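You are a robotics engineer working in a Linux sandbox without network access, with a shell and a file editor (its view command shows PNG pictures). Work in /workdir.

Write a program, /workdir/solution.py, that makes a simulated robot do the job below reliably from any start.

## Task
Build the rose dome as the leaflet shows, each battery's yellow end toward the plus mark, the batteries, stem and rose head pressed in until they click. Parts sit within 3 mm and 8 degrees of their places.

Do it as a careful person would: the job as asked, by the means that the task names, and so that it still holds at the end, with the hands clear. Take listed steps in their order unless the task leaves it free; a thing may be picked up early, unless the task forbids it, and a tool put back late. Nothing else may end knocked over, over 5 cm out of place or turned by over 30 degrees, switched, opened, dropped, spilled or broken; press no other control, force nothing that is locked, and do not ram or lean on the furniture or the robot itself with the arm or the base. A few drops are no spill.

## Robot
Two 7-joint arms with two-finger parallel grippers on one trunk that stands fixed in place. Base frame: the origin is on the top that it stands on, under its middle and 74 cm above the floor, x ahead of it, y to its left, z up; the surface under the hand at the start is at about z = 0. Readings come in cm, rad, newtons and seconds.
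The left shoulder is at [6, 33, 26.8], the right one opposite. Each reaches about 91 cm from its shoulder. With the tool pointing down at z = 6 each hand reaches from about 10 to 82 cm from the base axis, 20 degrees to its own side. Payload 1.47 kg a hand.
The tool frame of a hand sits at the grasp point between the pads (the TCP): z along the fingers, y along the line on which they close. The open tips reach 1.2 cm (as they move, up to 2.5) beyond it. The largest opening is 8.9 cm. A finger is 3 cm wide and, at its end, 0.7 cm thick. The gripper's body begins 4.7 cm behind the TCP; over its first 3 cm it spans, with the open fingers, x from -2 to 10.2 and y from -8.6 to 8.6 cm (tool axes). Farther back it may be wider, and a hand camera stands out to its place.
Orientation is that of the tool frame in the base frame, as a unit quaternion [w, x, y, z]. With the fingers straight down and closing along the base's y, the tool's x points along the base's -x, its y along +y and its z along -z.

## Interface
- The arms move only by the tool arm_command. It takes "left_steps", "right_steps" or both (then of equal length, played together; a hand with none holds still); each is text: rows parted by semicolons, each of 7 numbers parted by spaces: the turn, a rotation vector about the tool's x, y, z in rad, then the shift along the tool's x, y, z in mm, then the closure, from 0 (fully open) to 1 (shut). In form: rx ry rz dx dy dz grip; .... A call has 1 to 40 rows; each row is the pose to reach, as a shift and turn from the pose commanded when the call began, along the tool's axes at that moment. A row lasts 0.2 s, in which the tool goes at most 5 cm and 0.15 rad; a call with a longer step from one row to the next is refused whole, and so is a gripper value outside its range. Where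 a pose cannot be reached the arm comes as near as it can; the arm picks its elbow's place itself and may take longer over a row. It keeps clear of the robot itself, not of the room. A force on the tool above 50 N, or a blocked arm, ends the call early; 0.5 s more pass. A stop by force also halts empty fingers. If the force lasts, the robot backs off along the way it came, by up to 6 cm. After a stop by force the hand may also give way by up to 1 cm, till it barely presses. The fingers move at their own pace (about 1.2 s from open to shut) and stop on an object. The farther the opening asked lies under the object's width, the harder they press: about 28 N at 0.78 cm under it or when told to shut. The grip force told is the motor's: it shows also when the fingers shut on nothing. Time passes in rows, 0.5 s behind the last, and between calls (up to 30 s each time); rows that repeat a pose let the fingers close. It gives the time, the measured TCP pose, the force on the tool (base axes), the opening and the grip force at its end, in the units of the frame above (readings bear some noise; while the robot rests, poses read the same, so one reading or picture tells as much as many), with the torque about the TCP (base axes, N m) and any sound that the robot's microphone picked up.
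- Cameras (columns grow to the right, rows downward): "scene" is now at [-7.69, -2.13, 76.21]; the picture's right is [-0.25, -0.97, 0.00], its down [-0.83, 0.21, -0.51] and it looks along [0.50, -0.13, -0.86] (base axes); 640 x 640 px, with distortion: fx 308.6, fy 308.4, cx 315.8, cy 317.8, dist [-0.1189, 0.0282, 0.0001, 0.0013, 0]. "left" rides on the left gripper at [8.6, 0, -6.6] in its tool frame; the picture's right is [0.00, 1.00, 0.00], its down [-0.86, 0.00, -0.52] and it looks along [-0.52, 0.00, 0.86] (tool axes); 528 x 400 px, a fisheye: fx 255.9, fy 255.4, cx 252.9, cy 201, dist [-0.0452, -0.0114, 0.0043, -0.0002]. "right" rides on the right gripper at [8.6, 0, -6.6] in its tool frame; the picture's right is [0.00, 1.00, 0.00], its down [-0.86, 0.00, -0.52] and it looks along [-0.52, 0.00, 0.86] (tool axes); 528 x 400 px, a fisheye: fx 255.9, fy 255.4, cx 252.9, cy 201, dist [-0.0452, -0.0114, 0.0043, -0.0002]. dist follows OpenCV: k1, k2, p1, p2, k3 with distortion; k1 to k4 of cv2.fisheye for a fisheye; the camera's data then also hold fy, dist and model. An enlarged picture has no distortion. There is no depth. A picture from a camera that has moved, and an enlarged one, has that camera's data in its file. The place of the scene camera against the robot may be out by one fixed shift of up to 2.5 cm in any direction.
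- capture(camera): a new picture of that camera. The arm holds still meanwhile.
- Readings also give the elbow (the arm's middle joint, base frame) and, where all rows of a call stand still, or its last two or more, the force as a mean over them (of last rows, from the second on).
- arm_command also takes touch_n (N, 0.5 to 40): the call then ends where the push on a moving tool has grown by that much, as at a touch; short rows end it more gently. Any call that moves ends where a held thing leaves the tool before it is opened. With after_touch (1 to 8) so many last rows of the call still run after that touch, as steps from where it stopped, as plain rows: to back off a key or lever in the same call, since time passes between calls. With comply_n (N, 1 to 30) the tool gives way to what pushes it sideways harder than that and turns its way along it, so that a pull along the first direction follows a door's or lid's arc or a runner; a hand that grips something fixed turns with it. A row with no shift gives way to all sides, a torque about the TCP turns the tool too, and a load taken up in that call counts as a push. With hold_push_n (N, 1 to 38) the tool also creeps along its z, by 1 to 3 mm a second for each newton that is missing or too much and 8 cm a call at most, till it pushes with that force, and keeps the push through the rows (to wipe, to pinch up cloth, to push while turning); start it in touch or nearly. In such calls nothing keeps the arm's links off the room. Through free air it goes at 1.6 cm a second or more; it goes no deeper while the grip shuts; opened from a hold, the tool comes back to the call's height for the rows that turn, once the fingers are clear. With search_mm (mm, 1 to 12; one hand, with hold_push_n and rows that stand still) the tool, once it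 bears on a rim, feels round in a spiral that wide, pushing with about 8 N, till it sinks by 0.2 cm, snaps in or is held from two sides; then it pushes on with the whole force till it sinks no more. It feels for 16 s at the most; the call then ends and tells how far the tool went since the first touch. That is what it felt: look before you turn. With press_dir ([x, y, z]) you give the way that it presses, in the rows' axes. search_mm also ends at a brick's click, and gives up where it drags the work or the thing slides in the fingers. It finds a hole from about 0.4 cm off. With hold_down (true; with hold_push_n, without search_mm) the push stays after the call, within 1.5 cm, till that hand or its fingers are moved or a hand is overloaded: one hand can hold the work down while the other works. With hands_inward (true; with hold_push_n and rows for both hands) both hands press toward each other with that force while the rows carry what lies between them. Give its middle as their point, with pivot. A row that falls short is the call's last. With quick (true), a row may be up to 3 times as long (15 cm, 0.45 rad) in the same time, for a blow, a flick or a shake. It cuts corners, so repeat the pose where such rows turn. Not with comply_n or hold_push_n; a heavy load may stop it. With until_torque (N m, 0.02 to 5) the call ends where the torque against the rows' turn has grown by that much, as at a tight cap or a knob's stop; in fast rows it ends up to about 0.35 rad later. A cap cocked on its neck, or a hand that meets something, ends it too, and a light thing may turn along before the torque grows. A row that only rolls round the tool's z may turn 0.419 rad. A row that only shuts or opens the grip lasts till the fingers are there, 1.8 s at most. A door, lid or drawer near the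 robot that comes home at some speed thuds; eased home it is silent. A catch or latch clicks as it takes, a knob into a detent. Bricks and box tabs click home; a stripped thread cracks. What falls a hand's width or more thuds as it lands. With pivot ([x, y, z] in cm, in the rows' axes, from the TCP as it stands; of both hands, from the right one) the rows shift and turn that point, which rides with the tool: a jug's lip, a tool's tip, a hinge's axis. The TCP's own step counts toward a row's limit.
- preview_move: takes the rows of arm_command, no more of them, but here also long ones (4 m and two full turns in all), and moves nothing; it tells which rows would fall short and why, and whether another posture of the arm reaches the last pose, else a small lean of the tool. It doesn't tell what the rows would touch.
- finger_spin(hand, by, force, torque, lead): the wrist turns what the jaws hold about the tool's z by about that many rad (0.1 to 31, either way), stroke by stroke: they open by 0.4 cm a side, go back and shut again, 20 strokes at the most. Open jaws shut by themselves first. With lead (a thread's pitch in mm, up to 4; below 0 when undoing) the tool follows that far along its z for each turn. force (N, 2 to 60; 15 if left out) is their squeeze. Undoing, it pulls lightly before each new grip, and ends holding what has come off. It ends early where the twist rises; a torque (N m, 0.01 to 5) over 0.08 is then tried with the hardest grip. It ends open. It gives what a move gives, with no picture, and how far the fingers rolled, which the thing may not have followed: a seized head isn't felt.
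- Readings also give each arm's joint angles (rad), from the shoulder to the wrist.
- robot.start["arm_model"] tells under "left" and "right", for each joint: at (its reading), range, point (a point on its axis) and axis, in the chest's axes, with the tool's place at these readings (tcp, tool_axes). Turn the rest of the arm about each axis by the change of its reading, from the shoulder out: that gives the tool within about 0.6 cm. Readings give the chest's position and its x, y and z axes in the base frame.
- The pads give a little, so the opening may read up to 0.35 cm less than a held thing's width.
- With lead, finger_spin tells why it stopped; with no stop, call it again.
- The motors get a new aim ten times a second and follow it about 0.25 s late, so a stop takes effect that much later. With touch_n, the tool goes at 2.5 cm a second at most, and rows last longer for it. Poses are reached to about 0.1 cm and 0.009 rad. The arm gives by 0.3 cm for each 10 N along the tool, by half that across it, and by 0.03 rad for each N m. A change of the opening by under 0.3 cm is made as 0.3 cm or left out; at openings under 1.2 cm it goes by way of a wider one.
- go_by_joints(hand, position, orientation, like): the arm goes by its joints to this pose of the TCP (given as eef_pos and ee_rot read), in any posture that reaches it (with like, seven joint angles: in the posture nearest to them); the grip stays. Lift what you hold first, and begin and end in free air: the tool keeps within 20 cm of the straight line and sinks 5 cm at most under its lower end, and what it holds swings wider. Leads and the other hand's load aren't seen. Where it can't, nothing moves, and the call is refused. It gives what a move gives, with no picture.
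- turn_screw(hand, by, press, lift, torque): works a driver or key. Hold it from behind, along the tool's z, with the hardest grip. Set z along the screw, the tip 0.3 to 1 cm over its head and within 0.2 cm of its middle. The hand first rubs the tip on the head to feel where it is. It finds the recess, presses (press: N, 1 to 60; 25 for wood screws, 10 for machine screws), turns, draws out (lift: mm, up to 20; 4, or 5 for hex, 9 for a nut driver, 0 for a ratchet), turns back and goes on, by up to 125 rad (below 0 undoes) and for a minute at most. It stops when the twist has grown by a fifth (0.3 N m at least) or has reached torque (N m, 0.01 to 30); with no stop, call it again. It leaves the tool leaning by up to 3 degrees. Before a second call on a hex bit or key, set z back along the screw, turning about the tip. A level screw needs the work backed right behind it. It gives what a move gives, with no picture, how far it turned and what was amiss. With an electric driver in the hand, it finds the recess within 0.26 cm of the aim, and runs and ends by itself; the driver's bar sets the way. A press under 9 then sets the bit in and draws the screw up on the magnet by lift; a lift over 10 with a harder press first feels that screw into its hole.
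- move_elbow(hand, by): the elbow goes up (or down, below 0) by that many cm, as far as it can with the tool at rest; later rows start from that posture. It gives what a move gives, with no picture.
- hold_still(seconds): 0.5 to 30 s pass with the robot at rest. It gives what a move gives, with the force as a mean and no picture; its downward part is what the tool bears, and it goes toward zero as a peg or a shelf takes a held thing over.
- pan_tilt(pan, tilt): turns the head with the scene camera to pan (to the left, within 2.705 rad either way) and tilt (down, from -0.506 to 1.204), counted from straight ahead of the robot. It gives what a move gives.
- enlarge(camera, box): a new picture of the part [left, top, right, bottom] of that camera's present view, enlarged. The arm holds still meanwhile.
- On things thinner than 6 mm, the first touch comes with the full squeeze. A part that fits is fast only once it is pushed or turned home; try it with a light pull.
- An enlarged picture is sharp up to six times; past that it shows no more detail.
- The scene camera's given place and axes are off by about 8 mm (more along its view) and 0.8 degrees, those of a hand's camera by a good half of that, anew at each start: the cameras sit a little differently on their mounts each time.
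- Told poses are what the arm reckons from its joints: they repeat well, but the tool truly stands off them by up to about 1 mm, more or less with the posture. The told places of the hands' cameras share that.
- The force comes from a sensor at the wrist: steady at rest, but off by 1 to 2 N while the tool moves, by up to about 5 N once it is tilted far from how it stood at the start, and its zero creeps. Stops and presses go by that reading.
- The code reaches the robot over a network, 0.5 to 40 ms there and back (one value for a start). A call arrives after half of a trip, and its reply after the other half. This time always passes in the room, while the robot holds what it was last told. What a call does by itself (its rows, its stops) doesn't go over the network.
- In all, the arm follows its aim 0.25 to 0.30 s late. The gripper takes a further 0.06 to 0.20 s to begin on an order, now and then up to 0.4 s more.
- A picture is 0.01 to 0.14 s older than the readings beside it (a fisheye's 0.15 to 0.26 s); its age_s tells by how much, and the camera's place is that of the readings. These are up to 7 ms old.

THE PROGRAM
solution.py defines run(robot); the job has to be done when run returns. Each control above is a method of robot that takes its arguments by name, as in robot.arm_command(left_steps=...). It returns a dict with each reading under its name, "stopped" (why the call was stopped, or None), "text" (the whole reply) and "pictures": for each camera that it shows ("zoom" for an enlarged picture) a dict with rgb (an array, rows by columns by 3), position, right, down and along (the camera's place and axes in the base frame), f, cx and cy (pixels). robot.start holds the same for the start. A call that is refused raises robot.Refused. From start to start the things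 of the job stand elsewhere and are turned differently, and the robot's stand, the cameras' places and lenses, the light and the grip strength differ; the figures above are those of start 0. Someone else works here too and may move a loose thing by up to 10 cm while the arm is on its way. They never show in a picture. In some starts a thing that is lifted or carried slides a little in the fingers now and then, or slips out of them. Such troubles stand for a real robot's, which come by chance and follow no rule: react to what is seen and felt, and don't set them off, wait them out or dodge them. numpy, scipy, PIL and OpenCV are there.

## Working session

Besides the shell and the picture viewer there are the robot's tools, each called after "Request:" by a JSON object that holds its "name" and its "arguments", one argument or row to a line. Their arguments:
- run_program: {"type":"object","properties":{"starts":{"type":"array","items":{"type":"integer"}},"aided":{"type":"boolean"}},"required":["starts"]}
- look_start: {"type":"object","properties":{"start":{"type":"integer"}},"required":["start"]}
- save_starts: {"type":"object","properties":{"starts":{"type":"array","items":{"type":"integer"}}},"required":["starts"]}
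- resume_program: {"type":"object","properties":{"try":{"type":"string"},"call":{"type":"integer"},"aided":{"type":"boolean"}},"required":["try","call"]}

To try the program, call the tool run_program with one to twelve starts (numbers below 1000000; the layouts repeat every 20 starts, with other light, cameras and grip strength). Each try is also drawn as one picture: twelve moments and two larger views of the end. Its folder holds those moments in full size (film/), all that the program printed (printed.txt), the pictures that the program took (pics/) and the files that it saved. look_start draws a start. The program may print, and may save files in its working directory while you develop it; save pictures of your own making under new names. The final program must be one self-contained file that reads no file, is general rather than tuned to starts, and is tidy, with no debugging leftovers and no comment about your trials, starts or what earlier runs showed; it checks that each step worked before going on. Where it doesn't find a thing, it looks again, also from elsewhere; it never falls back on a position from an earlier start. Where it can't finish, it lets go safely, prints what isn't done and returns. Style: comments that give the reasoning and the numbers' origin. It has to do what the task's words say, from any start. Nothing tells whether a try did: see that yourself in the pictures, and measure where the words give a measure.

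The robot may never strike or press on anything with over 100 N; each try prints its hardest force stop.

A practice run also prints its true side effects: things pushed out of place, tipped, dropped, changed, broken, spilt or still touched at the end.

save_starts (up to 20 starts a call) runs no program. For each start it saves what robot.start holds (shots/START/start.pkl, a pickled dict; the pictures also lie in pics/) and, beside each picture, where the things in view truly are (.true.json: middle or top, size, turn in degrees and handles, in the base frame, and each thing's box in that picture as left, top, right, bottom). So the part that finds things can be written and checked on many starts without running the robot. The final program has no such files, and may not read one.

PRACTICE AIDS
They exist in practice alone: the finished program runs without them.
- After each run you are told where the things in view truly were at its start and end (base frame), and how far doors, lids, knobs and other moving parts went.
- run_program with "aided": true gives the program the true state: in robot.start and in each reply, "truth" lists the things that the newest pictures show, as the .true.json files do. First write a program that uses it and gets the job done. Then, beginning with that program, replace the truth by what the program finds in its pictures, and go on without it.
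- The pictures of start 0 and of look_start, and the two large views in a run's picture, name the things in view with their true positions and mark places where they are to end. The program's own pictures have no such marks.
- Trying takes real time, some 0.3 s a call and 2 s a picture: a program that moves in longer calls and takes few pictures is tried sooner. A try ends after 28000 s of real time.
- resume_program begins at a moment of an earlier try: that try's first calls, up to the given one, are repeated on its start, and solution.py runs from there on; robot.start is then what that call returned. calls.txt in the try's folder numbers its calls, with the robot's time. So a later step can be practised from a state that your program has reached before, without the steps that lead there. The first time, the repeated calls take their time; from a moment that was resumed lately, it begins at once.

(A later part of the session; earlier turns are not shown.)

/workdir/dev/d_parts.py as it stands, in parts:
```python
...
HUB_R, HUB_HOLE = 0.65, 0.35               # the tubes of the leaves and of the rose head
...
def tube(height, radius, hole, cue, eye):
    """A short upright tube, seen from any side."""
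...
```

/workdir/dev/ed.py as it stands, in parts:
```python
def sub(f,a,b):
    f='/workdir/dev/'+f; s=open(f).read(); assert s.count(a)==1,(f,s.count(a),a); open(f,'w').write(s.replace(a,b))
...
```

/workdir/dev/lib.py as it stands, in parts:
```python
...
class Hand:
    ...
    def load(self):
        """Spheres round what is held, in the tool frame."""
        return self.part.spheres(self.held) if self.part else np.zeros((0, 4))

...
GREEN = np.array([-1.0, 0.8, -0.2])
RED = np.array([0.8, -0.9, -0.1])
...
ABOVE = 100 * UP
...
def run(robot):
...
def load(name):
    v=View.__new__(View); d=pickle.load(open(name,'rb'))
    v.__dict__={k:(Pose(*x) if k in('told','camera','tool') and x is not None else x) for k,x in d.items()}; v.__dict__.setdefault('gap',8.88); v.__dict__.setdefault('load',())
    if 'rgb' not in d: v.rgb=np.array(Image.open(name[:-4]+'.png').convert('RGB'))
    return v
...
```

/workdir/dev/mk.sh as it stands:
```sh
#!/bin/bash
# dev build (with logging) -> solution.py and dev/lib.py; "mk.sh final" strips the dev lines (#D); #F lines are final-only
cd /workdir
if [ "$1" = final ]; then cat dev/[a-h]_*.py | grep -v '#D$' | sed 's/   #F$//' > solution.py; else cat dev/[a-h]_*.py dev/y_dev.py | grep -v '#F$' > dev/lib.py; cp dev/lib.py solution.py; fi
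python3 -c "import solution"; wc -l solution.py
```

```bash
cd /workdir; cat dev/h_job.py; cat /tmp/t3.py
```

```text
# ---------------------------------------------------------------- the job

SEEN = 0.3      # the share of an outline that has to be found for a thing to count as there
ATTEMPTS = 5


def approach(tool):
    """The way to a grip: from where the fingers clear the part, along them, then straight down."""
    return [tool.shifted(2 * UP - 5.2 * tool.axis), tool.shifted(2 * UP), tool]


class Job(Cell):
    """Builds the dome, part by part: take it, line it up, lower it, press it, look at it."""

    def build(self):
        if not resumed(self):   #D
            self.survey()   #D
        self.survey()   #F
        for part in self.parts:
            if part.seat: continue   #D
            checkpoint(self, part)   #D
            lost = None
            for attempt in range(ATTEMPTS):
                try:
                    log("=====", part.name, self.last["clock"])   #D
                    if attempt:
                        self.let_go()
                    if lost:
                        self.find(lost)
                    self.build_in(part)
                    break
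                except Trouble as trouble:
                    print(f"{part.name}: {trouble}")
                    log("TROUBLE", part.name, trouble)   #D
                    lost = trouble.thing if isinstance(trouble, Lost) else None
            else:
                part.seat = None
                raise Trouble(f"the {part.name} would not go in")

    def build_in(self, part):
        if part.seat is None:
            for thing in (self.base, part):
                if thing.pose is None:
                    self.find(thing)
            hand = self.take(part, self.ways_in)
            if hand is None:
                self.make_way(part)
                hand = self.take(part, self.ways_in)
            if hand is None:
                raise Trouble("no hand has room to take it and build it in")
            self.put_in(hand)
        self.inspect(part)

    def make_way(self, part):
        """Set a neighbour aside that is in the way, or else the part itself, for a better grip."""
        loose = sorted((other for other in self.parts if other.pose and not other.seat and other is not self.stem),
                       key=lambda other: length(other.place - part.place))
        in_the_way = [other for other in loose[:4] if other is not part and self.plan(part, self.ways_in(part), [other])]
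        for other in in_the_way + [part] * (part in loose):
            log("MAKE WAY", other.name)   #D
            hand = self.take(other, self.ways_aside)
            if hand:
                self.gauge_held(hand)
                return self.set_down(hand, self.ways_aside(other))

    # ---- choosing

    def free_seats(self, part):
        taken = [other.seat.p for other in self.built()[1:] if other.name == part.name]
        return [seat for seat in part.seats() if all(length(seat.p - p) > 1 for p in taken)]

    def build_top(self):
        return max(thing.top + (thing.seat.p[2] if thing.seat else 0) for thing in self.built())

    def ways_in(self, part):
        """The part's last stretch to each of its seats, from 2 cm over all that is built so far."""
        seats = [self.base.pose * seat for seat in self.free_seats(part)]
        return [[Pose(at_height(seat.p, self.build_top() + 2), seat.R), seat] for seat in seats]

    def ways_aside(self, part):
        """Its last stretch to a bare patch of the table, near by and in easy reach, in eight turns."""
        pose = part.pose or self.origin
        place = pose(part.middle)
        spots = np.mgrid[20:51:2.5, -50:51:2.5, 1:2].reshape(3, -1).T
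        # Tall things need a wider berth than flat ones: the gripper's body is 8 cm wider than the fingers.
        room = np.min([np.minimum(distance(spots), distance(spots + 9 * UP) - 8 * (distance(spots + 9 * UP) < 14))
                       for distance in self.obstacles([part])[1:]], 0)
        room = np.minimum(room, length(spots[:, None, :2] - FEET).min(1) - 15)
        spot = spots[(np.minimum(room, part.core + 8) - 0.05 * length(spots - place)).argmax()]
        turned_round = [upright(at_height(spot, -self.floor(place)), turn) * Pose(-at_height(place, 0)) * pose
                        for turn in ROUND[::2]]
        return [[end.shifted(6 * UP), end] for end in turned_round]

    def reach(self, hand, ways, gap, touched):
        """What each of the tool's ways costs this hand, with the other one parked."""
        keys = np.round([[*way[-1].p, *way[-1].R.ravel()] for way in ways], 2) + 0.0
        _, first, back = np.unique(keys, axis=0, return_index=True, return_inverse=True)
        return hand.postures([ways[i] for i in first], gap, touched, other=False)[0][back.ravel()]

    def touched(self, part):
        """What the hand comes near on purpose when it takes the part."""
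        return [part] + self.built() * self.on_base(part)

    def finger_room(self, part, ignore=()):
        """For each grip, the room round the fingers while they close."""
        fingers = np.vstack([finger_spheres(gap) for gap in np.linspace(np.mean(part.widths), part.wide, 3)])
        takes = [part.pose * grip for grip, _ in part.grips]
        # Raised by 0.45 cm, so that what the part stands on does not count as being in the way.
        spheres = placed(np.array([take.p + 0.45 * UP for take in takes]), np.array([take.R for take in takes]), fingers)
        return room_left(spheres, self.obstacles(self.touched(part) + list(ignore)))

    def plan(self, part, ends, ignore=()):
        """The hands and grips (by number) that can take the part and bring it down one of the ways ends, the best first."""
        takes = [approach(part.pose * grip)[::2] for grip, _ in part.grips]
        puts = [[pose * grip for pose in way] for grip, _ in part.grips for way in ends]
        room = self.finger_room(part, ignore)
        own = np.array([cost for _, cost in part.grips]) + 12 * np.maximum(0, 0.55 - room) + 2.5 * part.tries
        own[room < -0.15] = np.inf
        options = []
        for hand in self.hands:
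            costs = own + self.reach(hand, takes, part.wide, self.touched(part) + list(ignore))
            if np.isfinite(costs).any():
                costs += self.reach(hand, puts, np.mean(part.widths), self.built()).reshape(len(takes), -1).min(1)
                options += [(cost, hand, k) for k, cost in enumerate(costs) if np.isfinite(cost)]
        options.sort(key=lambda option: option[0])
        log("plan", part.name, len(options), [(round(c, 1), h.name[0], round(float(np.arcsin(-part.grips[k][0].R[2, 0])), 2), room[k].round(2)) for c, h, k in options[:3]])   #D
        return [option[1:] for option in options]

    # ---- taking

    def take(self, part, ends):
        """Look at the part, grip it and lift it; gives the hand, or None if there is no room for that.

        ends(part) gives the ways down which the part is to go afterwards.
        """
        on_base = self.on_base(part)
        if not on_base:
            options = self.plan(part, ends(part))
            self.glance(options[0][0] if options else self.hands[int(part.place[1] < 0)], part)
        for _ in range(3):
            before, room = part.pose, self.finger_room(part)
            for hand, k in self.plan(part, ends(part))[:6]:
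                hand.set_gap(part.wide)
                grip = part.grips[k][0]
                way = approach(before * grip)[::2]
                views = self.sight(hand, way[0], part.extent(before), way, self.touched(part))
                if views:
                    hand.glide(way[0])
                    break
            else:
                return None
            pose, score = part.gauge_built(views, before) if on_base and part.green else part.gauge(views, before)
            show(f"take_{part.name}", views, [(pose, part.outline)])   #D
            log("gauge", pose.p, "moved", pose.p - before.p, "yaw %.1f tilt %.1f score %.2f" % (np.degrees(pose.yaw), np.degrees(pose.tilt), score))   #D
            if score < SEEN:
                part.tries[k] += 1
                part.misses.append(part.place)
                raise Trouble("from close by it is not where it was seen")
            self.record(part, pose)
            # The grip was chosen for the rough pose; it holds good if the exact one is much the same.
            if (length(pose(grip.p) - before(grip.p)) < 1.2 and length(rotvec(pose.R @ before.R.T)) < 0.4
                    and self.finger_room(part)[k] > min(0.3, room[k] - 0.1)):
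                break
        part.tries[k] += 1
        hover, over, tool = approach(part.pose * grip)
        hand.glide(hover)
        if hand.follow([over, tool], step=0.5, touch_n=5) and hand.pose.p[2] - tool.p[2] > 0.25:
            raise Trouble("the fingers met something on their way down")
        hand.set_gap(part.squeeze)
        log("closed", hand.gap, hand.reading("finger_force"), "off", hand.pose.p - tool.p, "F", hand.force)   #D
        if not hand.grips(part):
            raise Trouble(f"the fingers closed to {hand.gap:.1f} cm, and not on it")
        hand.part, hand.held, self.origin = part, hand.pose.inverse() * part.pose, part.pose
        self.record(part, None)
        if on_base:
            hand.glide(tool.shifted((self.build_top() + 2 - self.origin.p[2]) * UP), step=1.2)
        else:
            hand.glide(over, hover, step=1.2)
        return hand

    def gauge_held(self, hand):
        """See how the part sits in the fingers now."""
        part = hand.part
        points = hand.held(part.held_outline(hand.held.inverse()(hand.camera.p))[:, :3])
        middle, radius = points.mean(0), length(points - points.mean(0)).max()
        here = hand.aim
        if part.green:
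            hand.follow([self.backdrop(hand, here(middle), radius + 0.3)])
        view = hand.shot(hand.pose(points), 1.5)
        log("backdrop", hand.aim.p - here.p)   #D
        hand.glide(here)
        guess = view.tool * hand.held
        view.load = ()
        pose, score = part.gauge_held(view, guess)
        show(f"held_{part.name}", view, [(pose, part.held_outline)])   #D
        log("held", (pose.p - guess.p) @ view.tool.R, np.degrees(rotvec(pose.R @ guess.R.T) @ view.tool.R), "score %.2f" % score, "gap", hand.gap)   #D
        if score >= SEEN:
            hand.held = view.tool.inverse() * pose

    # ---- building in

    def landmarks(self):
        """Outlines in the base's frame: one by which the build is found, and that of its free top."""
        if not self.cover.seat:
            return base_outline, base_outline
        if self.dome.seat:
            return (moved(self.dome.seat, knob_outline),) * 2
        if not self.stem.seat:
            return moved(self.cover.seat, cover_outline), post_outline
        moss = moved(self.cover.seat, moss_outline)

        def mound(eye):
            return np.vstack([moss(eye), plinth_outline(eye)])
        bare = self.built()[-1]
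        if bare is self.stem or bare.height + bare.top < 11:
            low = POST_TOP + 0.6 if bare is self.stem else bare.height + 1.9
            return mound, lambda eye: shaft_outline(low, self.stem.height + STEM_LENGTH, eye)
        return mound, mound

    def gauge_base(self, views, only=None):
        whole, top = (only, only) if only else self.landmarks()
        turn = 0.05 if whole is base_outline else FIXED
        standing = upright(at_height(self.base.pose.p, 0), self.base.pose.yaw)
        pose, score = locate(views, whole, [standing], 1.6, [0.3, 0.3, 0.04, FIXED, FIXED, turn])
        if score < 0.7 * SEEN:   # the build itself hides much of it
            show("lost_base", views, [(pose, whole)])   #D
            raise Lost(self.base)
        exact, share = fit(views, top, pose, [0.08, 0.08, 0.03, FIXED, FIXED, FIXED], 0.15)
        show("base", views, [(pose, whole), (exact, top)])   #D
        log("base", pose.p, "moved", pose.p - self.base.pose.p, "yaw %.1f score %.2f" % (np.degrees(pose.yaw), score), "top", exact.p - pose.p, "%.2f" % share)   #D
        self.record(self.base, exact if share > 0.5 else pose)

    def line_up(self, hand, part):
        """Bring the part over the best of its seats and measure both; gives that seat."""
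        seats = self.free_seats(part)
        ways = [[pose * hand.held.inverse() for pose in way] for way in self.ways_in(part)]
        costs = self.reach(hand, ways, hand.gap, self.built())
        points = self.base.pose(np.vstack([all_round(outline) for outline in self.landmarks()]))
        for i in np.argsort(costs)[:4]:
            views = np.isfinite(costs[i]) and self.sight(hand, ways[i][0], points, ways[i], self.built())
            if views:
                self.gauge_base(views)
                self.gauge_held(hand)
                hand.glide(ways[i][0])
                return seats[i]
        raise Trouble("there is no room to bring it over the base")

    def touch_down(self, hand, goal):
        """Go straight down till the load bears on something; gives how far over goal, or None."""
        stopped = hand.follow([Pose(at_height(hand.aim.p, goal.p[2] - 0.8), goal.R)], step=0.4, touch_n=3)
        log("lowered", hand.pose.p - goal.p, "F", hand.force - self.unloaded, "M", hand.reading("moment"), hand.gap)   #D
        return hand.pose.p[2] - goal.p[2] if stopped else None

    def lower(self, hand, pose):
        """Lower the part to pose, feeling for the way in where it lands on a rim. True when it is down."""
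        part = hand.part
        goal = pose * hand.held.inverse()
        clicks, before, searched = self.clicks, np.inf, False
        hand.glide(Pose(at_height(goal.p, hand.aim.p[2]), goal.R))
        self.unloaded = hand.force
        for _ in range(8):
            over = self.touch_down(hand, goal)
            if self.clicks > clicks or over is None or over < part.slack:
                return self.clicks > clicks or over is not None
            stuck, before = over > before - 0.1, over
            may_search = over < part.lead + 0.6 and not (part.squeeze or part.heavy)
            if stuck and (searched or not may_search):
                return False
            searched = may_search and (stuck or over > part.lead - 0.6)
            if searched:
                hand.send([hand.aim] * 3, hold_push_n=7, search_mm=4,
                          press_dir=[round(float(v), 3) for v in -hand.aim.R[2]])
                log("SEARCH", hand.pose.p - goal.p, self.last["text"][:0], self.last["stopped"])   #D
                if self.clicks > clicks:
                    return True
            else:
                # It rubs on its guide: give way to the side by what the arm yields, 0.015 cm a newton.
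                hand.send([hand.aim.shifted(0.02 * (hand.force - self.unloaded) * [1, 1, 0])])
        return False

    def press(self, hand, clicks):
        """Push down in steps of up to 8 N till the part clicks; 40 N is more than any of them needs."""
        # A push from a bent arm also pushes toward its shoulder; the aim is moved against that.
        out = hand.aim.p - hand.chain.shoulder
        sway = out * [1, 1, 0] * out[2] / (out[:2] @ out[:2])
        for _ in range(26):
            felt = hand.force - self.unloaded
            if self.clicks > clicks or felt[2] > 40:
                break
            sink = 0.03 * min(8, 44 - felt[2])
            stopped = hand.send([hand.aim.shifted(sink * (sway - UP) + 0.01 * felt * [1, 1, 0])])
            log("  press", hand.pose.p, hand.force - self.unloaded, hand.gap)   #D
            if stopped:
                break
        hand.send([Pose(hand.pose.p, hand.aim.R)])
        return self.clicks > clicks

    def withdrawn(self, hand):
        """The tool's pose raised in the plane of the pads, till the fingers are 2 cm over the build."""
        across = hand.aim.R[:, 1]
        way = UP - across * across[2]
        lowest = hand.aim(finger_spheres(hand.gap)[:, :3])[:, 2].min() - 0.35
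        return hand.aim.shifted(max(self.build_top() + 2 - lowest, 0) * way / way[2])

    def put_in(self, hand):
        """Carry the hand's part to the base, low over the table, set it in its place and let go."""
        part = hand.part
        for _ in range(3):
            seat, clicks = self.line_up(hand, part), self.clicks
            above = hand.aim
            if self.lower(hand, self.base.pose * seat) and (not part.click or self.press(hand, clicks)):
                hand.part, part.seat = None, seat
                self.record(part, self.base.pose * seat)
                self.builder = hand, self.base.pose.inverse() * self.withdrawn(hand)
                hand.set_gap(part.loose)
                return hand.glide(self.withdrawn(hand), step=1.5)
            hand.glide(Pose(at_height(hand.aim.p, above.p[2]), hand.aim.R), step=1.0)
        raise Trouble("it does not go home")

    def inspect(self, part):
        """See that the part stays in its place with the hand clear of it; if not, it counts as loose again."""
        hand, above = self.builder
        points = self.base.pose(all_round(plinth_outline)) if part is self.dome else part.extent(part.pose)
        sights = (self.sight(hand, self.base.pose * Pose(R=rot(turn * UP)) * above, points)
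                  for turn in (0, 0.8, -0.8, 1.6, -1.6, np.pi))
        views = next(filter(None, sights), None)
        if not views:
            raise Trouble("there is no room to look at it in its place")
        if part is self.dome:   # both edges in the same pictures: the camera's errors cancel
            self.gauge_base(views, plinth_outline)
        due = part.pose
        pose, score = part.gauge_built(views, due)
        off, turn = pose.p - due.p, length(rotvec(pose.R @ due.R.T))
        show(f"inspect_{part.name}", views, [(pose, part.outline)])   #D
        log("inspect", off, "turn %.1f score %.2f" % (np.degrees(turn), score))   #D
        if score < SEEN:
            part.seat = None
            raise Lost(part)
        if length(off[:2]) > part.play or abs(off[2]) > max(0.45, part.play) or turn > np.radians(6.5):
            part.seat, part.pose = None, pose
            raise Trouble(f"it sits {length(off):.1f} cm and {np.degrees(turn):.0f} degrees off its place")
        if part is not self.parts[-1]:
            self.glance(hand, self.base)

    # ---- putting aside

    def set_down(self, hand, ends):
        """Put what the hand holds down at the end of one of these ways of the part, and go up."""
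        part = hand.part
        chosen = hand.go([[pose * hand.held.inverse() for pose in way] for way in ends], touched=self.boards)
        if chosen is None:
            raise Trouble(f"there is no room to put the {part.name} down")
        self.unloaded = hand.force   #D
        self.touch_down(hand, ends[chosen][-1] * hand.held.inverse())
        self.record(part, hand.pose * hand.held)
        hand.part = None
        hand.set_gap(part.wide)
        hand.glide(*approach(hand.aim)[1::-1], step=1.5)
        self.overhead(hand, part.place)

    def let_go(self):
        """After trouble: put back what a hand holds, open the fingers and go up."""
        for hand in self.hands:
            if hand.part:
                hand.follow([hand.aim.shifted(UP)])
                self.set_down(hand, [[self.origin.shifted(6 * UP), self.origin]])
            elif hand.pose.p[2] < 28:
                hand.set_gap(min(hand.gap + 1.2, FULL_GAP))
                hand.follow(approach(hand.aim)[1::-1], step=1.5)
                self.overhead(hand, hand.pose.p)

    def stand_back(self):
        """Leave both hands empty and out at the sides."""
        for step in (self.let_go, self.let_go, *(partial(self.park, hand) for hand in self.hands)):
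            try:
                step()
            except (Trouble, self.robot.Refused) as trouble:
                print(f"While standing back: {trouble}.")


def run(robot):
    job = Job(robot)
    try:
        if not experiment(job):   #D
            job.build()   #D
        job.build()   #F
    except (Trouble, robot.Refused) as trouble:
        print(f"Stopped: {trouble}.")
        log("GAVE UP", trouble)   #D
    job.stand_back()
    undone = [part.name for part in job.parts if part.seat is None]
    print(f"Not built in: {', '.join(undone)}." if undone else "The rose dome is built.")
    log("END", job.last["clock"])   #D
import sys,glob; sys.path.insert(0,'dev')
from lib import *
import importlib.util
P={p.name.split()[-1]:p for p in make_parts()}
print(len(pair_outline(ABOVE)),len(trio_outline(ABOVE)),len(star_outline(ABOVE)),len(bow_outline(ABOVE)))
def new(self,view,guess):
    outline,frame=self.held_outline,view.tool.R
    def explained(found): return found[1]*len(in_picture(view,found[0],outline)[0])
    tight=np.array([0.3,0.15,0.04,0.02,0.05,0.1 if self.turns else FIXED])
    stayed=fit([view],outline,guess,tight,frame=frame)
    pinch=guess(guess.inverse()(view.tool(1.5*UP))*[0,0,1])
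    turns=[(a,b,c) for a in(-.2,-.1,0,.1,.2) for b in(-.15,0,.15) for c in((-.12,0,.12) if self.turns else (0,))]
    starts=[search(view,outline,[Pose(pinch,rot(frame@t))*Pose(-pinch)*guess],1.3,view.tool.axis) for t in turns]
    starts.sort(key=lambda s:-s[1])
    moved=max((fit([view],outline,s,np.maximum(tight,[0,0,.15,.08,.08,0]),frame=frame) for s,_ in starts[:5]),key=explained)
    return stayed,moved,explained(moved)/max(explained(stayed),1)
for n in sys.argv[1:]:
  for f in sorted(glob.glob(f'runs/03[46]_start*/v*held_{n}0.pkl'))[:14]+glob.glob(f'runs/036_start1311/v*held_{n}0.pkl')*(n=='pair'):
    v=load(f); g=Pose(*pickle.load(open(f.replace('/v','/m').replace('0.pkl','.pkl'),'rb'))[0]); t0=time.time()
    (a,sa),(b,sb),r=new(P[n],v,g); d=lambda p:f'{(p.p-g.p)@v.tool.R} {np.degrees(rotvec(p.R@g.R.T)@v.tool.R).round(1)}'
    print(f[7:23],n,'%.2f %.2f x%.2f'%(sa,sb,r),d(b),'%.0fs'%(time.time()-t0))
    if n=='bow': draw(v,b,P[n].held_outline,'/tmp/b'+f[14:16])
```

```bash
cd /workdir; python3 dev/sum.py runs/036_start83 runs/036_start85; grep -h -E "=====|lowered|SEARCH" runs/036_start8[35]/log.txt runs/034_start6[357]/log.txt | cut -c1-150 | head -150
```

```text
## 036_start83
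 tips right 1.0 free [-0.062, -0.044, 0.007] [ 0.13  0.24 -0.1 ] tips left 0.98 free [-0.02, -0.024, 0.012] [-0.36  0.18  0.35]
battery: g.77 c1.45 b.82z.02 h[-.01 .03 .].79 v.54 p1.5 *snap p1.4 i[-.12 .05 -.03]t0.0 .61 L
battery: g.76 c1.45 b.76z-. h[-.02 .04 .].67 v.57 p5. *snap p4.6 i[.01 .06 -.03]t0.4 .58 L
cover: g.73 c2.48 b.81z.02 h[-.05 .06 .01].87 v-.12 i[.04 -. -.09]t0.0 .72 L
ring: g.99 c4.25 b.63z-.02 h[-.08 -.07 -.01].68 v1.02 S[-.42 .16 -.24] v-.2 i[-.38 .18 -.01]t3.4 .99 L
stem: g.96 c0.55 b.46z-.01 h[-.13 -.07 -.].76 v.1 p24.8 *snap p29. i[.01 -.02 .02]t0.0 .88 L
pair: g.65 c2.27 b.70z-.02 h[.07 -.07 .01].70 v-.08 i[.06 .05 .04]t0.3 .59 R
trio: g.68 c4.92 b.59z-. h[-.13 .12 .02].70 v-.02 i[-.01 -.04 -.05]t1.3 .69 L
star: g.56 c3.45 b.50z-. h[.04 -.05 .01].49 v-.08 i[.03 .01 -.08]t0.1 .58 L
head: g.89 g.00 c5.47 b.59z-.02 h[.1 -.1 -.16].00 v.76 *snap S[.01 -.01 .02] i[.47 -.02 .2]t0.0 .00 L
dome: g.75 c2.15 b.37z.01 h[.07 .03 -.01].72 v-.06 b.89z. i[-.11 -.01 .]t0.0 .87 R
bow: g.83 c2.8 b.51z-.02 h[-.06 .04 .].42 v1.42 i[.02 -.04 -.03]t6.2 .45 <END 735.1>
## 036_start85
 tips right 1.0 free [-0.017, -0.043, 0.025] [ 0.2  -0.1   0.52] tips left 1.0 free [-0.026, 0.017, -0.021] [0.19 0.14 0.16]
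battery: g.79 c1.43 b.70z-. h[-.01 .03 .].91 v.6 p9.3 *snap p1.6 i[.14 .09 -.08]t0.3 .63 L
battery: g.63 c1.43 <SLIP battery [40.81 4.4 5.76] 0.0 21.3 stopped in row 6 (left hand): the held thing left the tool; the command> <TROUBLE battery the battery has slipped out of the fingers>
battery: <FIND battery> g.79 c1.43 b.77z-. h[-.08 .14 .].87 v.52 p5.3 *snap p4.6 i[-.04 . .01]t0.0 .76 L
cover: g.77 c0.0 <TROUBLE moss cover the fingers closed to 0.0 cm, and not on it>
cover: <MOVED moss cover [ 20.09 -19.69 -0.08] [ 16.89 -11.29 0. ]> g.54 c2.43 b.81z.01 h[. -. .04].74 v-.04 i[-.01 -.03 -.07]t0.0 .74 L
ring: g.00 c4.56 b.66z-.02 h[-.02 -.06 -.02].73 v-.09 i[.01 -.03 .01]t0.5 .00 L
stem: g.97 c0.59 b.60z-.05 h[-.11 .03 -.].88 v.18 p22.2 *snap p25.8 i[.03 .01 .04]t0.0 .89 L
pair: g.63 c2.08 b.59z-.01 h[.1 -.06 .01].55 v-.05 i[. .01 -.02]t0.3 .56 R
trio: g.68 <TROUBLE leaf trio the fingers met something on their way down>
trio: g.64 c4.83 b.59z-. h[-.06 .03 .01].68 v.09 i[.03 .02 -.03]t0.7 .68 L
star: g.60 c3.43 b.52z-.01 h[-.06 .06 .01].54 v-.12 i[.08 -.02 -.07]t0.7 .52 R
head: g.00 g.92 c5.0 *thud <SLIP rose head [32.96 4.69 10.57] 0.76 1.5 stopped (right hand): the held thing left the tool; the commanded p> <TROUBLE rose head the rose head has slipped out of the fingers>
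head: <FIND rose head> g.00 c5.05 b.47z-.01 h[.07 -.04 -.17].00 v.26 p6. *snap p12.7 i[.22 .17 .2]t0.0 .00 R
dome: g.78 c2.19 b.42z. h[.17 -.01 .].73 v-.05 b.86z. i[-.06 . -.]t0.0 .63 R
bow: g.74 c2.81 b.54z-.01 h[-. -.01 .].19 v.25 i[-.02 -.01 -.02]t4.7 .49 <END 841.4>
===== battery 113.3
lowered [-0.01 -0.02  0.54] F [ 0.9 -0.4 -1.8] M [-0.05, -0.02, 0.02] 1.45
===== battery 165.0
lowered [0.03 0.03 0.57] F [-0.1  0.  -1.1] M [-0.02, 0.01, 0.0] 1.45
===== moss cover 213.7
lowered [ 0.04  0.04 -0.12] F [-0.3  0.1  0.1] M [-0.04, 0.0, 0.0] 2.48
===== light ring 264.2
lowered [ 0.01 -0.05  1.02] F [ 0.1 -0.3  0.2] M [-0.03, 0.0, 0.01] 4.25
SEARCH [-0.42  0.16 -0.24]  None
lowered [-0.43  0.2  -0.2 ] F [ 2.6 -1.4  4.1] M [0.04, -0.01, -0.02] 4.25
===== stem 329.6
lowered [-0.04  0.01  0.1 ] F [-0.1  0.2  0.8] M [-0.03, 0.03, 0.0] 0.55
===== leaf pair 381.3
lowered [-0.02 -0.01 -0.08] F [-0.3  0.   1. ] M [0.0, -0.02, 0.0] 2.27
===== leaf trio 444.1
lowered [ 0.   -0.01 -0.02] F [-0.2  0.3  1.1] M [0.01, -0.04, 0.0] 4.92
===== sepal star 503.9
lowered [ 0.05  0.02 -0.08] F [0.2 0.3 0.9] M [0.0, -0.07, 0.01] 3.45
===== rose head 549.9
lowered [ 0.04 -0.01  0.76] F [ 0.8 -0.3  0.9] M [-0.02, -0.11, -0.01] 5.47
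SEARCH [ 0.01 -0.01  0.02]  stopped in row 3 (left hand): it sank and bears again, or is held from two sides; the commanded pose is now the measured o
===== dome 611.2
lowered [ 0.    0.03 -0.06] F [0.1 0.2 0.1] M [-0.06, -0.02, 0.0] 2.15
===== bow 674.0
lowered [ 0.04 -0.03  1.42] F [-0.3  0.2 -0.3] M [-0.07, -0.08, 0.0] 2.85
===== battery 112.5
lowered [-0.   -0.04  0.6 ] F [-0.1  0.  -0.2] M [-0.02, -0.1, -0.03] 1.43
===== battery 166.1
===== battery 186.3
lowered [0.09 0.02 0.52] F [ 2.5 -0.4 -1. ] M [0.04, -0.11, 0.01] 1.43
===== moss cover 242.4
===== moss cover 262.9
lowered [-0.02 -0.02 -0.04] F [ 0.2 -0.2  0.4] M [-0.03, -0.08, 0.0] 2.43
===== light ring 312.6
lowered [-0.02  0.   -0.09] F [-0.1  0.   0.1] M [0.0, -0.1, 0.0] 4.56
===== stem 360.1
lowered [ 0.01 -0.03  0.18] F [-0.8 -0.1  1.2] M [0.01, -0.1, 0.0] 0.59
===== leaf pair 413.3
lowered [ 0.01 -0.   -0.05] F [-0.7  0.   0.4] M [0.04, -0.13, -0.02] 2.08
===== leaf trio 472.6
===== leaf trio 496.0
lowered [-0.05  0.08  0.09] F [-0.9  0.6  0.6] M [0.0, -0.09, 0.01] 4.83
===== sepal star 545.6
lowered [ 0.01 -0.03 -0.12] F [-1.3 -0.5  1.2] M [0.07, -0.12, -0.04] 3.43
===== rose head 607.3
===== rose head 643.4
lowered [-0.03 -0.    0.26] F [-0.3  0.5  2.2] M [-0.01, 0.07, -0.04] 5.05
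===== dome 726.4
lowered [ 0.01  0.07 -0.05] F [ 0.  -0.2  0.1] M [-0.01, 0.0, -0.01] 2.19
===== bow 779.0
lowered [-0.03 -0.01  0.25] F [-0.3 -0.4  0.1] M [-0.03, -0.07, 0.02] 2.83
===== battery 117.0
lowered [0.04 0.03 0.6 ] F [ 1.2 -0.6 -0.9] M [-0.03, 0.0, 0.03] 1.43
===== battery 169.5
lowered [0.03 0.02 0.53] F [ 0.7 -0.1 -1.3] M [0.03, 0.04, -0.01] 1.43
===== moss cover 217.8
lowered [ 0.09 -0.02 -0.08] F [0.  0.3 0.1] M [0.05, 0.02, 0.0] 2.49
===== light ring 270.1
lowered [ 0.06 -0.05 -0.16] F [ 0.1 -0.2  0.1] M [0.03, 0.04, 0.0] 4.25
===== stem 323.1
lowered [-0.02 -0.01  1.25] F [-0.1  0.1 -0.1] M [0.02, 0.04, 0.0] 0.55
SEARCH [-0.46 -0.1   0.16]  stopped in row 3 (left hand): it sank and bears again, or is held from two sides; the commanded pose is now the measured o
lowered [-0.43 -0.13  0.16] F [-0.1  0.3  0.8] M [0.05, 0.04, 0.0] 0.55
===== leaf pair 383.6
lowered [ 0.02  0.02 -0.02] F [-0.1  0.   1. ] M [0.05, -0.04, -0.01] 2.05
===== leaf trio 447.6
lowered [ 0.03 -0.02  3.8 ] F [-0.2  0.   0.2] M [0.02, 0.04, 0.0] 4.93
SEARCH [-0.17 -0.07  2.93]  stopped in row 3 (left hand): it sank and bears again, or is held from two sides; the commanded pose is now the measured o
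lowered [-0.17 -0.08  2.93] F [-1.3  0.8  0.6] M [0.03, 0.08, 0.0] 4.88
lowered [-0.17 -0.08  2.94] F [-1.2  1.1  0.9] M [0.02, 0.05, 0.0] 4.88
SEARCH [-0.19  0.26  2.38]  stopped in row 3 (left hand): it sank and bears again, or is held from two sides; the commanded pose is now the measured o
lowered [-0.18  0.25  2.39] F [-0.2  0.3  0.6] M [0.06, 0.05, 0.0] 4.73
lowered [-0.18  0.25  2.39] F [0.2 0.5 0.7] M [0.01, 0.08, 0.0] 4.73
SEARCH [-0.14  0.31  1.89]  None
lowered [-0.12  0.27  1.89] F [ 0.4 -0.8  0.5] M [0.03, 0.06, 0.0] 4.73
lowered [-0.11  0.26  1.85] F [ 0.3 -0.3 -0.2] M [0.01, 0.06, 0.0] 4.73
SEARCH [-0.05  0.26 -0.35]  stopped in row 3 (left hand): it sank and bears again, or is held from two sides; the commanded pose is now the measured o
lowered [-0.12  0.29 -0.34] F [-1.1  0.7  1.8] M [0.14, 0.31, 0.02] 4.73
===== sepal star 553.2
lowered [-0.01 -0.04  1.87] F [-0.3  0.   0.5] M [0.02, 0.07, -0.01] 3.43
SEARCH [-0.09 -0.17 -0.16]  stopped in row 3 (left hand): it sank and bears again, or is held from two sides; the commanded pose is now the measured o
lowered [-0.09 -0.19 -0.15] F [-1.   0.1  1. ] M [0.03, 0.08, -0.01] 3.43
===== rose head 606.3
lowered [ 0.01 -0.05  0.01] F [-0.1 -0.3 -1.6] M [-0.1, 0.01, 0.03] 5.48
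===== dome 665.4
lowered [ 0.03  0.06 -0.11] F [0.3 1.  1.1] M [0.12, -0.04, 0.01] 2.16
===== dome 727.7
===== dome 793.5
===== dome 855.6
===== dome 923.1
===== battery 113.1
lowered [-0.06 -0.06  0.45] F [ 0.1 -0.7 -1.2] M [-0.07, -0.03, -0.01] 1.44
===== battery 164.6
lowered [0.07 0.01 0.62] F [ 0.6 -0.3 -1.6] M [0.06, 0.06, 0.01] 1.44
===== moss cover 216.8
===== moss cover 237.2
lowered [-0.05 -0.11  1.52] F [-0.2  0.2  0.2] M [0.04, 0.04, -0.03] 2.43
lowered [0.   0.02 1.52] F [ 0.2 -0.2  0.8] M [0.0, 0.07, -0.04] 2.43
SEARCH [-0.13 -0.19 -0.1 ]  stopped in row 3 (right hand): it sank and bears again, or is held from two sides; the commanded pose is now the measured 
lowered [-0.11 -0.16 -0.07] F [-0.6  0.1  1.7] M [0.03, 0.03, -0.06] 2.39
===== light ring 302.6
lowered [ 0.05  0.03 -0.14] F [-0.1 -0.1 -0.1] M [0.05, 0.07, 0.0] 4.56
===== stem 348.4
lowered [-0.01 -0.02  0.13] F [0.  0.  1.1] M [-0.03, 0.01, 0.0] 0.61
===== leaf pair 408.3
lowered [ 0.02  0.01 -0.03] F [0.2 0.4 0.5] M [0.05, 0.08, -0.01] 2.09
===== leaf trio 467.4
===== leaf trio 493.4
lowered [ 0.03 -0.03 -0.04] F [-0.5  1.1  0.9] M [0.0, 0.04, 0.0] 4.83
===== sepal star 545.6
lowered [ 0.01 -0.01 -0.11] F [-0.7 -0.2  1. ] M [0.08, 0.08, -0.03] 3.46
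===== rose head 606.4
lowered [0.08 0.05 0.34] F [-0.3 -0.6  1.3] M [-0.01, 0.09, -0.22] 5.02
lowered [-0.    0.1   0.29] F [-0.4  0.3  2.5] M [-0.01, 0.1, -0.17] 4.79
lowered [0.02 0.07 0.11] F [0.1 0.3 2.4] M [0.01, 0.04, -0.15] 4.79
===== dome 708.3
lowered [ 0.02  0.07 -0.08] F [0.2 0.1 0.3] M [0.07, 0.16, -0.01] 2.17
===== dome 759.5
===== dome 777.5
===== dome 794.3
===== dome 814.4
===== battery 106.5
lowered [ 0.02 -0.01  0.58] F [ 1.1 -0.7 -0.7] M [-0.01, -0.06, 0.0] 1.43
===== battery 162.4
lowered [0.02 0.03 0.53] F [-0.4 -0.5 -2. ] M [0.0, 0.02, -0.01] 1.43
===== moss cover 211.8
lowered [ 0.05 -0.03  1.78] F [ 0.2 -0.2  1. ] M [0.03, -0.02, -0.02] 2.43
lowered [ 0.05 -0.02  1.78] F [0.  0.4 0.8] M [-0.02, -0.01, -0.01] 2.43
SEARCH [-0.38  0.05 -0.1 ]  stopped in row 3 (left hand): it sank and bears again, or is held from two sides; the commanded pose is now the measured o
lowered [-0.39  0.05 -0.1 ] F [-0.1  0.2  0.7] M [-0.01, -0.02, -0.02] 2.4
===== light ring 266.0
lowered [ 0.01 -0.03 -0.05] F [ 0.   0.4 -0.1] M [0.01, 0.03, 0.0] 4.24
===== stem 324.1
lowered [0.02 0.03 0.11] F [0.  0.7 1.2] M [0.01, 0.0, -0.02] 0.59
===== leaf pair 382.6
lowered [ 0.02 -0.04  5.54] F [-0.6 -0.9  0.9] M [-0.09, 0.03, 0.01] 1.35
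SEARCH [-0.05 -0.42 -0.  ]  stopped in row 3 (right hand): it sank and bears again, or is held from two sides; the commanded pose is now the measured 
lowered [-0.08 -0.42 -0.  ] F [-0.1 -1.2  0.4] M [-0.07, 0.02, 0.01] 1.35
===== leaf trio 457.8
lowered [ 0.02 -0.02 -0.12] F [-0.5 -0.1  1. ] M [-0.02, 0.06, 0.0] 4.75
===== sepal star 502.5
lowered [0.05 0.08 1.86] F [-0.9 -0.4  0.8] M [-0.01, 0.04, 0.01] 3.43
SEARCH [-0.06  0.15 -0.18]  stopped in row 3 (right hand): it sank and bears again, or is held from two sides; the commanded pose is now the measured 
lowered [-0.05  0.17 -0.17] F [-1.  -0.6  1.3] M [-0.01, 0.02, 0.01] 3.43
===== rose head 554.2
lowered [0.05 0.02 0.02] F [ 1.6  0.5 -2.9] M [-0.06, -0.04, -0.03] 5.0
===== dome 606.9
lowered [ 0.03 -0.03 -0.  ] F [ 0.  -0.2 -0.1] M [0.0, 0.03, 0.0] 2.16
===== dome 657.0
===== dome 695.7
```

```bash
cd /workdir; ls runs/036_start85 | grep -v -E '^(v|s|m|cp)[0-9]' ; grep -H "MOVED" runs/03[2-6]*/log.txt | cut -c1-150; cat runs/036_start85/printed.txt | head -40
```

```text
calls.txt
film
film.png
log.txt
pics
printed.txt
solution.py
runs/032_start3/log.txt:MOVED light ring [64.44 31.68 -0.08] [72.64 35.48  0.  ]
runs/032_start5/log.txt:MOVED battery [40.71  4.29 -0.08] [32.21  6.04  0.  ]
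runs/032_start7/log.txt:MOVED battery [61.92 25.25 -0.07] [68.92 24.75  0.  ]
runs/032_start8/log.txt:MOVED light ring [30.97 31.78 -0.14] [23.97 33.78  0.  ]
runs/033_start40/log.txt:MOVED battery [ 9.6   3.39 -0.05] [12.6  12.14  0.  ]
runs/033_start42/log.txt:MOVED base [21.47 -0.86  0.  ] [22.13 -2.51  0.  ]
runs/033_start42/log.txt:MOVED moss cover [44.11 -7.2   0.  ] [44.11 -5.6   0.  ]
runs/033_start42/log.txt:MOVED battery [25.06 47.47 -0.07] [31.31 54.97  0.  ]
runs/033_start44/log.txt:MOVED light ring [ 38.24 -26.23   0.  ] [ 36.64 -25.83   0.  ]
runs/033_start46/log.txt:MOVED rest [24.5 10.3  0. ] [23.31  8.46 -0.  ]
runs/033_start46/log.txt:MOVED leaf trio [44.26 13.12  0.  ] [43.01 11.62  0.  ]
runs/033_start46/log.txt:MOVED base [ 28.38 -10.33   0.  ] [31.35 -3.73  0.  ]
runs/033_start46/log.txt:MOVED battery [19.3 19.1  0. ] [31.3   7.35  0.  ]
runs/033_start49/log.txt:MOVED rest [28.2  11.58  0.  ] [28.56  9.93  0.  ]
runs/033_start49/log.txt:MOVED rest [28.56  9.93  0.  ] [28.51  8.07 -0.  ]
runs/033_start49/log.txt:MOVED sepal star [9.3  8.89 0.  ] [9.9  6.89 0.  ]
runs/033_start50/log.txt:MOVED stem [31.98 29.04  1.2 ] [32.58 30.64  1.2 ]
runs/033_start50/log.txt:MOVED stem [32.78 31.04  1.2 ] [34.38 32.24  1.2 ]
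runs/034_start65/log.txt:MOVED moss cover [ 20.05 -19.74  -0.14] [ 18.05 -25.74   0.  ]
runs/034_start79/log.txt:MOVED battery [42.55 26.1  -0.14] [44.3  16.35  0.  ]
runs/036_start1107/log.txt:MOVED light ring [ 49.41 -14.1    0.04] [50.21 -7.7   0.  ]
runs/036_start1208/log.txt:MOVED sepal star [28.24 19.65 -0.13] [32.64 15.05  0.  ]
runs/036_start85/log.txt:MOVED moss cover [ 20.09 -19.69  -0.08] [ 16.89 -11.29   0.  ]
battery: the battery has slipped out of the fingers
moss cover: the fingers closed to 0.0 cm, and not on it
leaf trio: the fingers met something on their way down
rose head: the rose head has slipped out of the fingers
The rose dome is built.
```

```bash
cd /workdir; grep -E "=====|MOVED|mount|^base|TROUBLE" runs/033_start46/log.txt | cut -c1-170 | head -50; python3 - <<'E'
import sys; sys.path.insert(0,'dev')
import json,glob
print(glob.glob('shots/6/pics/*'))
for t in json.load(open(glob.glob('shots/6/pics/*scene.true.json')[0])): print(t if not isinstance(t,dict) else {k:t[k] for k in t if k!='box'})
E
```

```text
MOVED rest [24.5 10.3  0. ] [23.31  8.46 -0.  ]
MOVED leaf trio [44.26 13.12  0.  ] [43.01 11.62  0.  ]
MOVED base [ 28.38 -10.33   0.  ] [31.35 -3.73  0.  ]
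MOVED battery [19.3 19.1  0. ] [31.3   7.35  0.  ]
mount right [-0.06 -0.07 -1.28] [-0. -0.  0.] [31.3  -3.77 -0.01] -94.5 [0.01 0.01 0.01 0.   0.01 0.02]
mount left [ 0.22 -0.17 -0.4 ] [0.01 0.   0.  ] [31.22 -3.64 -0.03] -94.4 [0.01 0.02 0.02 0.03 0.03 0.01]
===== battery 140.3
base [31.26 -3.65  0.01] moved [ 0.04 -0.01  0.01] yaw -94.5 score 0.85 top [0. 0. 0.] 0.85
===== battery 192.1
base [31.26 -3.73  0.02] moved [ 0.01 -0.08  0.02] yaw -94.4 score 0.74 top [-0.  0.  0.] 0.74
===== moss cover 302.7
base [31.28 -3.72  0.02] moved [0.01 0.   0.02] yaw -94.7 score 0.74 top [0.   0.   0.01] 0.74
===== light ring 360.1
base [31.29 -3.96 -0.02] moved [ 0.01 -0.24 -0.02] yaw -94.7 score 0.63 top [ 0.    0.05 -0.  ] 0.85
===== stem 405.2
base [31.18 -3.8  -0.03] moved [-0.12  0.1  -0.03] yaw -94.7 score 0.44 top [ 0.    0.03 -0.01] 0.80
===== leaf pair 466.1
base [31.37 -3.81  0.  ] moved [-0.21 -0.04  0.  ] yaw -94.7 score 0.55 top [-0.06 -0.04  0.01] 0.63
===== leaf trio 527.9
base [31.4  -3.74 -0.  ] moved [ 0.09  0.12 -0.  ] yaw -94.7 score 0.55 top [-0.08 -0.07  0.01] 0.79
TROUBLE leaf trio the leaf trio has slipped out of the fingers
===== leaf trio 561.0
base [31.43 -3.85  0.  ] moved [ 0.11 -0.04  0.  ] yaw -94.7 score 0.43 top [-0.01  0.04  0.  ] 0.37
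TROUBLE leaf trio the leaf trio is gone from where it was
===== leaf trio 617.9
TROUBLE leaf trio the leaf trio is nowhere to be seen
===== leaf trio 802.5
TROUBLE leaf trio the leaf trio is nowhere to be seen
===== leaf trio 977.8
TROUBLE leaf trio the leaf trio is nowhere to be seen
['shots/6/pics/000_scene.png', 'shots/6/pics/000_left.json', 'shots/6/pics/000_left.png', 'shots/6/pics/000_scene.json', 'shots/6/pics/000_scene.true.json', 'shots/6/pics/000_right.true.json', 'shots/6/pics/000_right.png', 'shots/6/pics/000_left.true.json', 'shots/6/pics/000_right.json']
time_s
things
```

```bash
cd /workdir; python3 - <<'E'
import json,glob
for t in json.load(open('shots/6/pics/000_scene.true.json'))['things']: print({k:t[k] for k in t if k!='box'})
E
head -30 runs/033_start46/log.txt | cut -c1-200
```

```text
{'name': 'marble dome base', 'centre': [28.5, -10.0, 3.2], 'size': [14.8, 14.8, 6.4], 'yaw': -94.0, 'tilt': 0, 'foot_top_z': [0.0, 6.4]}
{'name': 'moss cover', 'centre': [7.9, -17.4, 2.0], 'size': [10.5, 10.5, 4.0], 'yaw': -66.0, 'tilt': 0, 'foot_top_z': [0.0, 4.0]}
{'name': 'light ring', 'centre': [14.2, 2.8, 0.6], 'size': [4.6, 4.6, 1.1], 'yaw': -29.0, 'tilt': 0, 'foot_top_z': [0.0, 1.1]}
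{'name': 'large leaf pair', 'centre': [42.9, 0.2, 0.9], 'size': [9.2, 3.0, 1.9], 'yaw': 157.0, 'tilt': 0, 'foot_top_z': [0.0, 1.9]}
{'name': 'small leaf trio', 'centre': [44.1, 12.5, 0.9], 'size': [5.1, 5.5, 1.8], 'yaw': 7.0, 'tilt': 2, 'foot_top_z': [-0.1, 1.9]}
{'name': 'sepal star', 'centre': [61.0, 29.1, 0.6], 'size': [3.5, 3.6, 1.2], 'yaw': -108.0, 'tilt': 0, 'foot_top_z': [0.0, 1.2]}
{'name': 'clear dome', 'centre': [32.3, -35.0, 10.4], 'size': [12.1, 12.1, 20.8], 'yaw': 86.0, 'tilt': 0, 'foot_top_z': [0.0, 20.8]}
{'name': 'satin bow', 'centre': [20.6, -50.3, 1.4], 'size': [9.5, 8.0, 2.7], 'yaw': 95.0, 'tilt': 0, 'foot_top_z': [0.0, 2.7]}
{'name': 'battery', 'centre': [18.6, 18.3, 0.7], 'size': [4.9, 1.4, 1.5], 'yaw': 172.0, 'tilt': 0, 'foot_top_z': [0.0, 1.5]}
{'name': 'battery', 'centre': [31.1, 7.8, 0.7], 'size': [4.9, 1.4, 1.5], 'yaw': 121.0, 'tilt': 0, 'foot_top_z': [0.0, 1.5]}
{'name': 'rose stem', 'centre': [42.7, 34.4, 5.1], 'size': [1.3, 1.3, 7.7], 'yaw': -91.0, 'tilt': 0, 'foot_top_z': [1.2, 8.9]}
{'name': 'silk rose head', 'centre': [18.0, 23.3, 2.0], 'size': [5.1, 5.1, 6.3], 'yaw': -108.0, 'tilt': 77, 'foot_top_z': [-2.2, 6.2]}
{'name': 'leaflet', 'centre': [60.4, -12.4, 13.3], 'size': [42.0, 19.3, 26.5], 'yaw': -90.0, 'tilt': 0, 'foot_top_z': [0.0, 26.5]}
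{'name': 'battery rest', 'centre': [23.3, 9.5, 0.6], 'size': [8.0, 8.0, 1.3], 'yaw': -90.0, 'tilt': 0, 'foot_top_z': [0.0, 1.3]}
{'name': 'peg board', 'centre': [38.6, 25.9, 1.4], 'size': [24.0, 16.0, 2.8], 'yaw': -91.0, 'tilt': 0, 'foot_top_z': [0.0, 2.8]}
MOVED rest [24.5 10.3  0. ] [23.31  8.46 -0.  ]
MOVED leaf trio [44.26 13.12  0.  ] [43.01 11.62  0.  ]
  [001_glance_base cpu 8]
glance base right [ 28.38 -10.33   0.  ] missing []
MOVED base [ 28.38 -10.33   0.  ] [31.35 -3.73  0.  ]
MOVED battery [19.3 19.1  0. ] [31.3   7.35  0.  ]
  [002_glance_base cpu 9]
glance base right [31.35 -3.73  0.  ] missing []
  [003_tips cpu 10]
  [004_tips cpu 11]
  [005_tips cpu 11]
tips right 0.0 free [-0.014, -0.285, 0.011] [-0.06 -0.07 -1.28]
mount right [-0.06 -0.07 -1.28] [-0. -0.  0.] [31.3  -3.77 -0.01] -94.5 [0.01 0.01 0.01 0.   0.01 0.02]
  [006_glance_base cpu 11]
glance base left [31.63 -3.77  0.  ] missing []
  [007_tips cpu 12]
tips left 1.0 free [0.023, -0.011, 0.014] [ 0.24 -0.13 -0.42]
mount left [ 0.22 -0.17 -0.4 ] [0.01 0.   0.  ] [31.22 -3.64 -0.03] -94.4 [0.01 0.02 0.02 0.03 0.03 0.01]
things [('leaflet', [50.7, -12.1, 0.0]), ('board', [38.3, 25.6, 0.0]), ('rest', [23.4, 9.8, 0.0]), ('base', [31.2, -3.6, -0.0]), ('cover', [8.2, -17.2, 0.0]), ('head', [18.8, 23.3, 2.5]), ('dome', [32
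===== battery 140.3
plan battery 24 [(1.7, 'l', -0.0, 0.7), (2.3, 'r', -0.0, 0.7), (2.3, 'r', -0.0, 0.7)]
  [008_glance_battery cpu 14]
glance battery left [31.05  7.85  0.  ] missing []
plan battery 24 [(1.8, 'l', -0.0, 0.7), (2.3, 'r', -0.0, 0.7), (2.4, 'r', -0.0, 0.7)]
  [009_take_battery cpu 15]
gauge [31.07  7.89 -0.1 ] moved [ 0.02  0.04 -0.1 ] yaw 120.9 tilt 0.0 score 0.67
closed 1.45 27.3 off [-0.03  0.    0.02] F [ 0.1 -0.1  0.1]
  [010_base cpu 15]
base [31.26 -3.65  0.01] moved [ 0.04 -0.01  0.01] yaw -94.5 score 0.85 top [0. 0. 0.] 0.85
backdrop [0. 0. 0.]
```

```bash
cd /workdir; cp -r dev dev_bak_036; python3 - <<'E'
import sys; sys.path.insert(0,'dev')
from ed import *
for n in ('pair','trio','star'): sub('e_things.py',f'{n}_outline(ABOVE)[48:]',f'{n}_outline(ABOVE)[:-48]')
E
cat dev/ed.py; dev/mk.sh; python3 - <<'E'
import sys; sys.path.insert(0,'/workdir/dev')
from lib import *
for o in (pair_outline,trio_outline,star_outline,bow_outline,cover_outline): print(len(o(ABOVE)))
print(tube(1.8,HUB_R,HUB_HOLE,GREEN,ABOVE).shape, tube(1.39,1.49,1.16,RED,ABOVE).round(2)[::6])
import subprocess
print(subprocess.run("grep -n -A8 'def bow_outline' dev_bak_032/d_parts.py; grep -n -B1 -A6 'def mouth\|def tube' dev_bak_032/d_parts.py",shell=True,capture_output=True,text=True,cwd='/workdir').stdout)
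E
```

```text
def sub(f,a,b):
    f='/workdir/dev/'+f; s=open(f).read(); assert s.count(a)==1,(f,s.count(a),a); open(f,'w').write(s.replace(a,b))
def cut(f,a,b,new):
    f='/workdir/dev/'+f; s=open(f).read(); i=s.index(a); j=s.index(b,i+1) if b else len(s); open(f,'w').write(s[:i]+new+s[j:])
2181 solution.py
88
108
108
76
88
(48, 12) [[ 1.16  0.    1.39  0.    1.    0.    1.    0.    0.   -0.33 -0.33 -0.33]
 [ 0.    1.16  1.39 -1.    0.    0.    0.    1.    0.   -0.33 -0.33 -0.33]
 [-1.16  0.    1.39 -0.   -1.    0.   -1.    0.    0.   -0.33 -0.33 -0.33]
 [-0.   -1.16  1.39  1.   -0.    0.   -0.   -1.    0.   -0.33 -0.33 -0.33]
 [ 1.49  0.    1.39  0.    1.    0.    1.    0.    1.    0.8  -0.9  -0.1 ]
 [ 0.    1.49  1.39 -1.    0.    0.    0.    1.    1.    0.8  -0.9  -0.1 ]
 [-1.49  0.    1.39 -0.   -1.    0.   -1.    0.    1.    0.8  -0.9  -0.1 ]
 [-0.   -1.49  1.39  1.   -0.    0.   -0.   -1.    1.    0.8  -0.9  -0.1 ]]
109:def bow_outline(eye):
110-    """Its ring and two flat tails; the loops, along x, look different from every side."""
111-    return np.vstack([tube(1.39, 1.49, 1.16, RED, eye), rim(0, 1.49, RED, eye, 1, n=24), TAILS])
112-
113-
114-def socket_outline(eye):
115-    """The green tube under the rose head, seen from any side."""
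116-    rows = [flanks(0, 1.1, HUB_R - 0.02, GREEN, eye), rim(0, HUB_R - 0.02, GREEN, eye, 1 if eye[2] > 0 else -1, n=24)]
117-    if eye[2] < -0.3 * length(eye[:2]):
41-
42:def tube(height, radius, hole, cue, eye):
43-    """An upright tube, seen from above: its hole, its lit top and its silhouette."""
44-    return np.vstack([rim(height, hole, DARK, n=24), rim(height, radius, cue, eye, -1, n=24),
45-                      rim(height, radius, BRIGHT, eye, 1, n=24)])
46-
47-
48-def cover_outline(eye):
<stdin>:6: SyntaxWarning: invalid escape sequence '\|'
```

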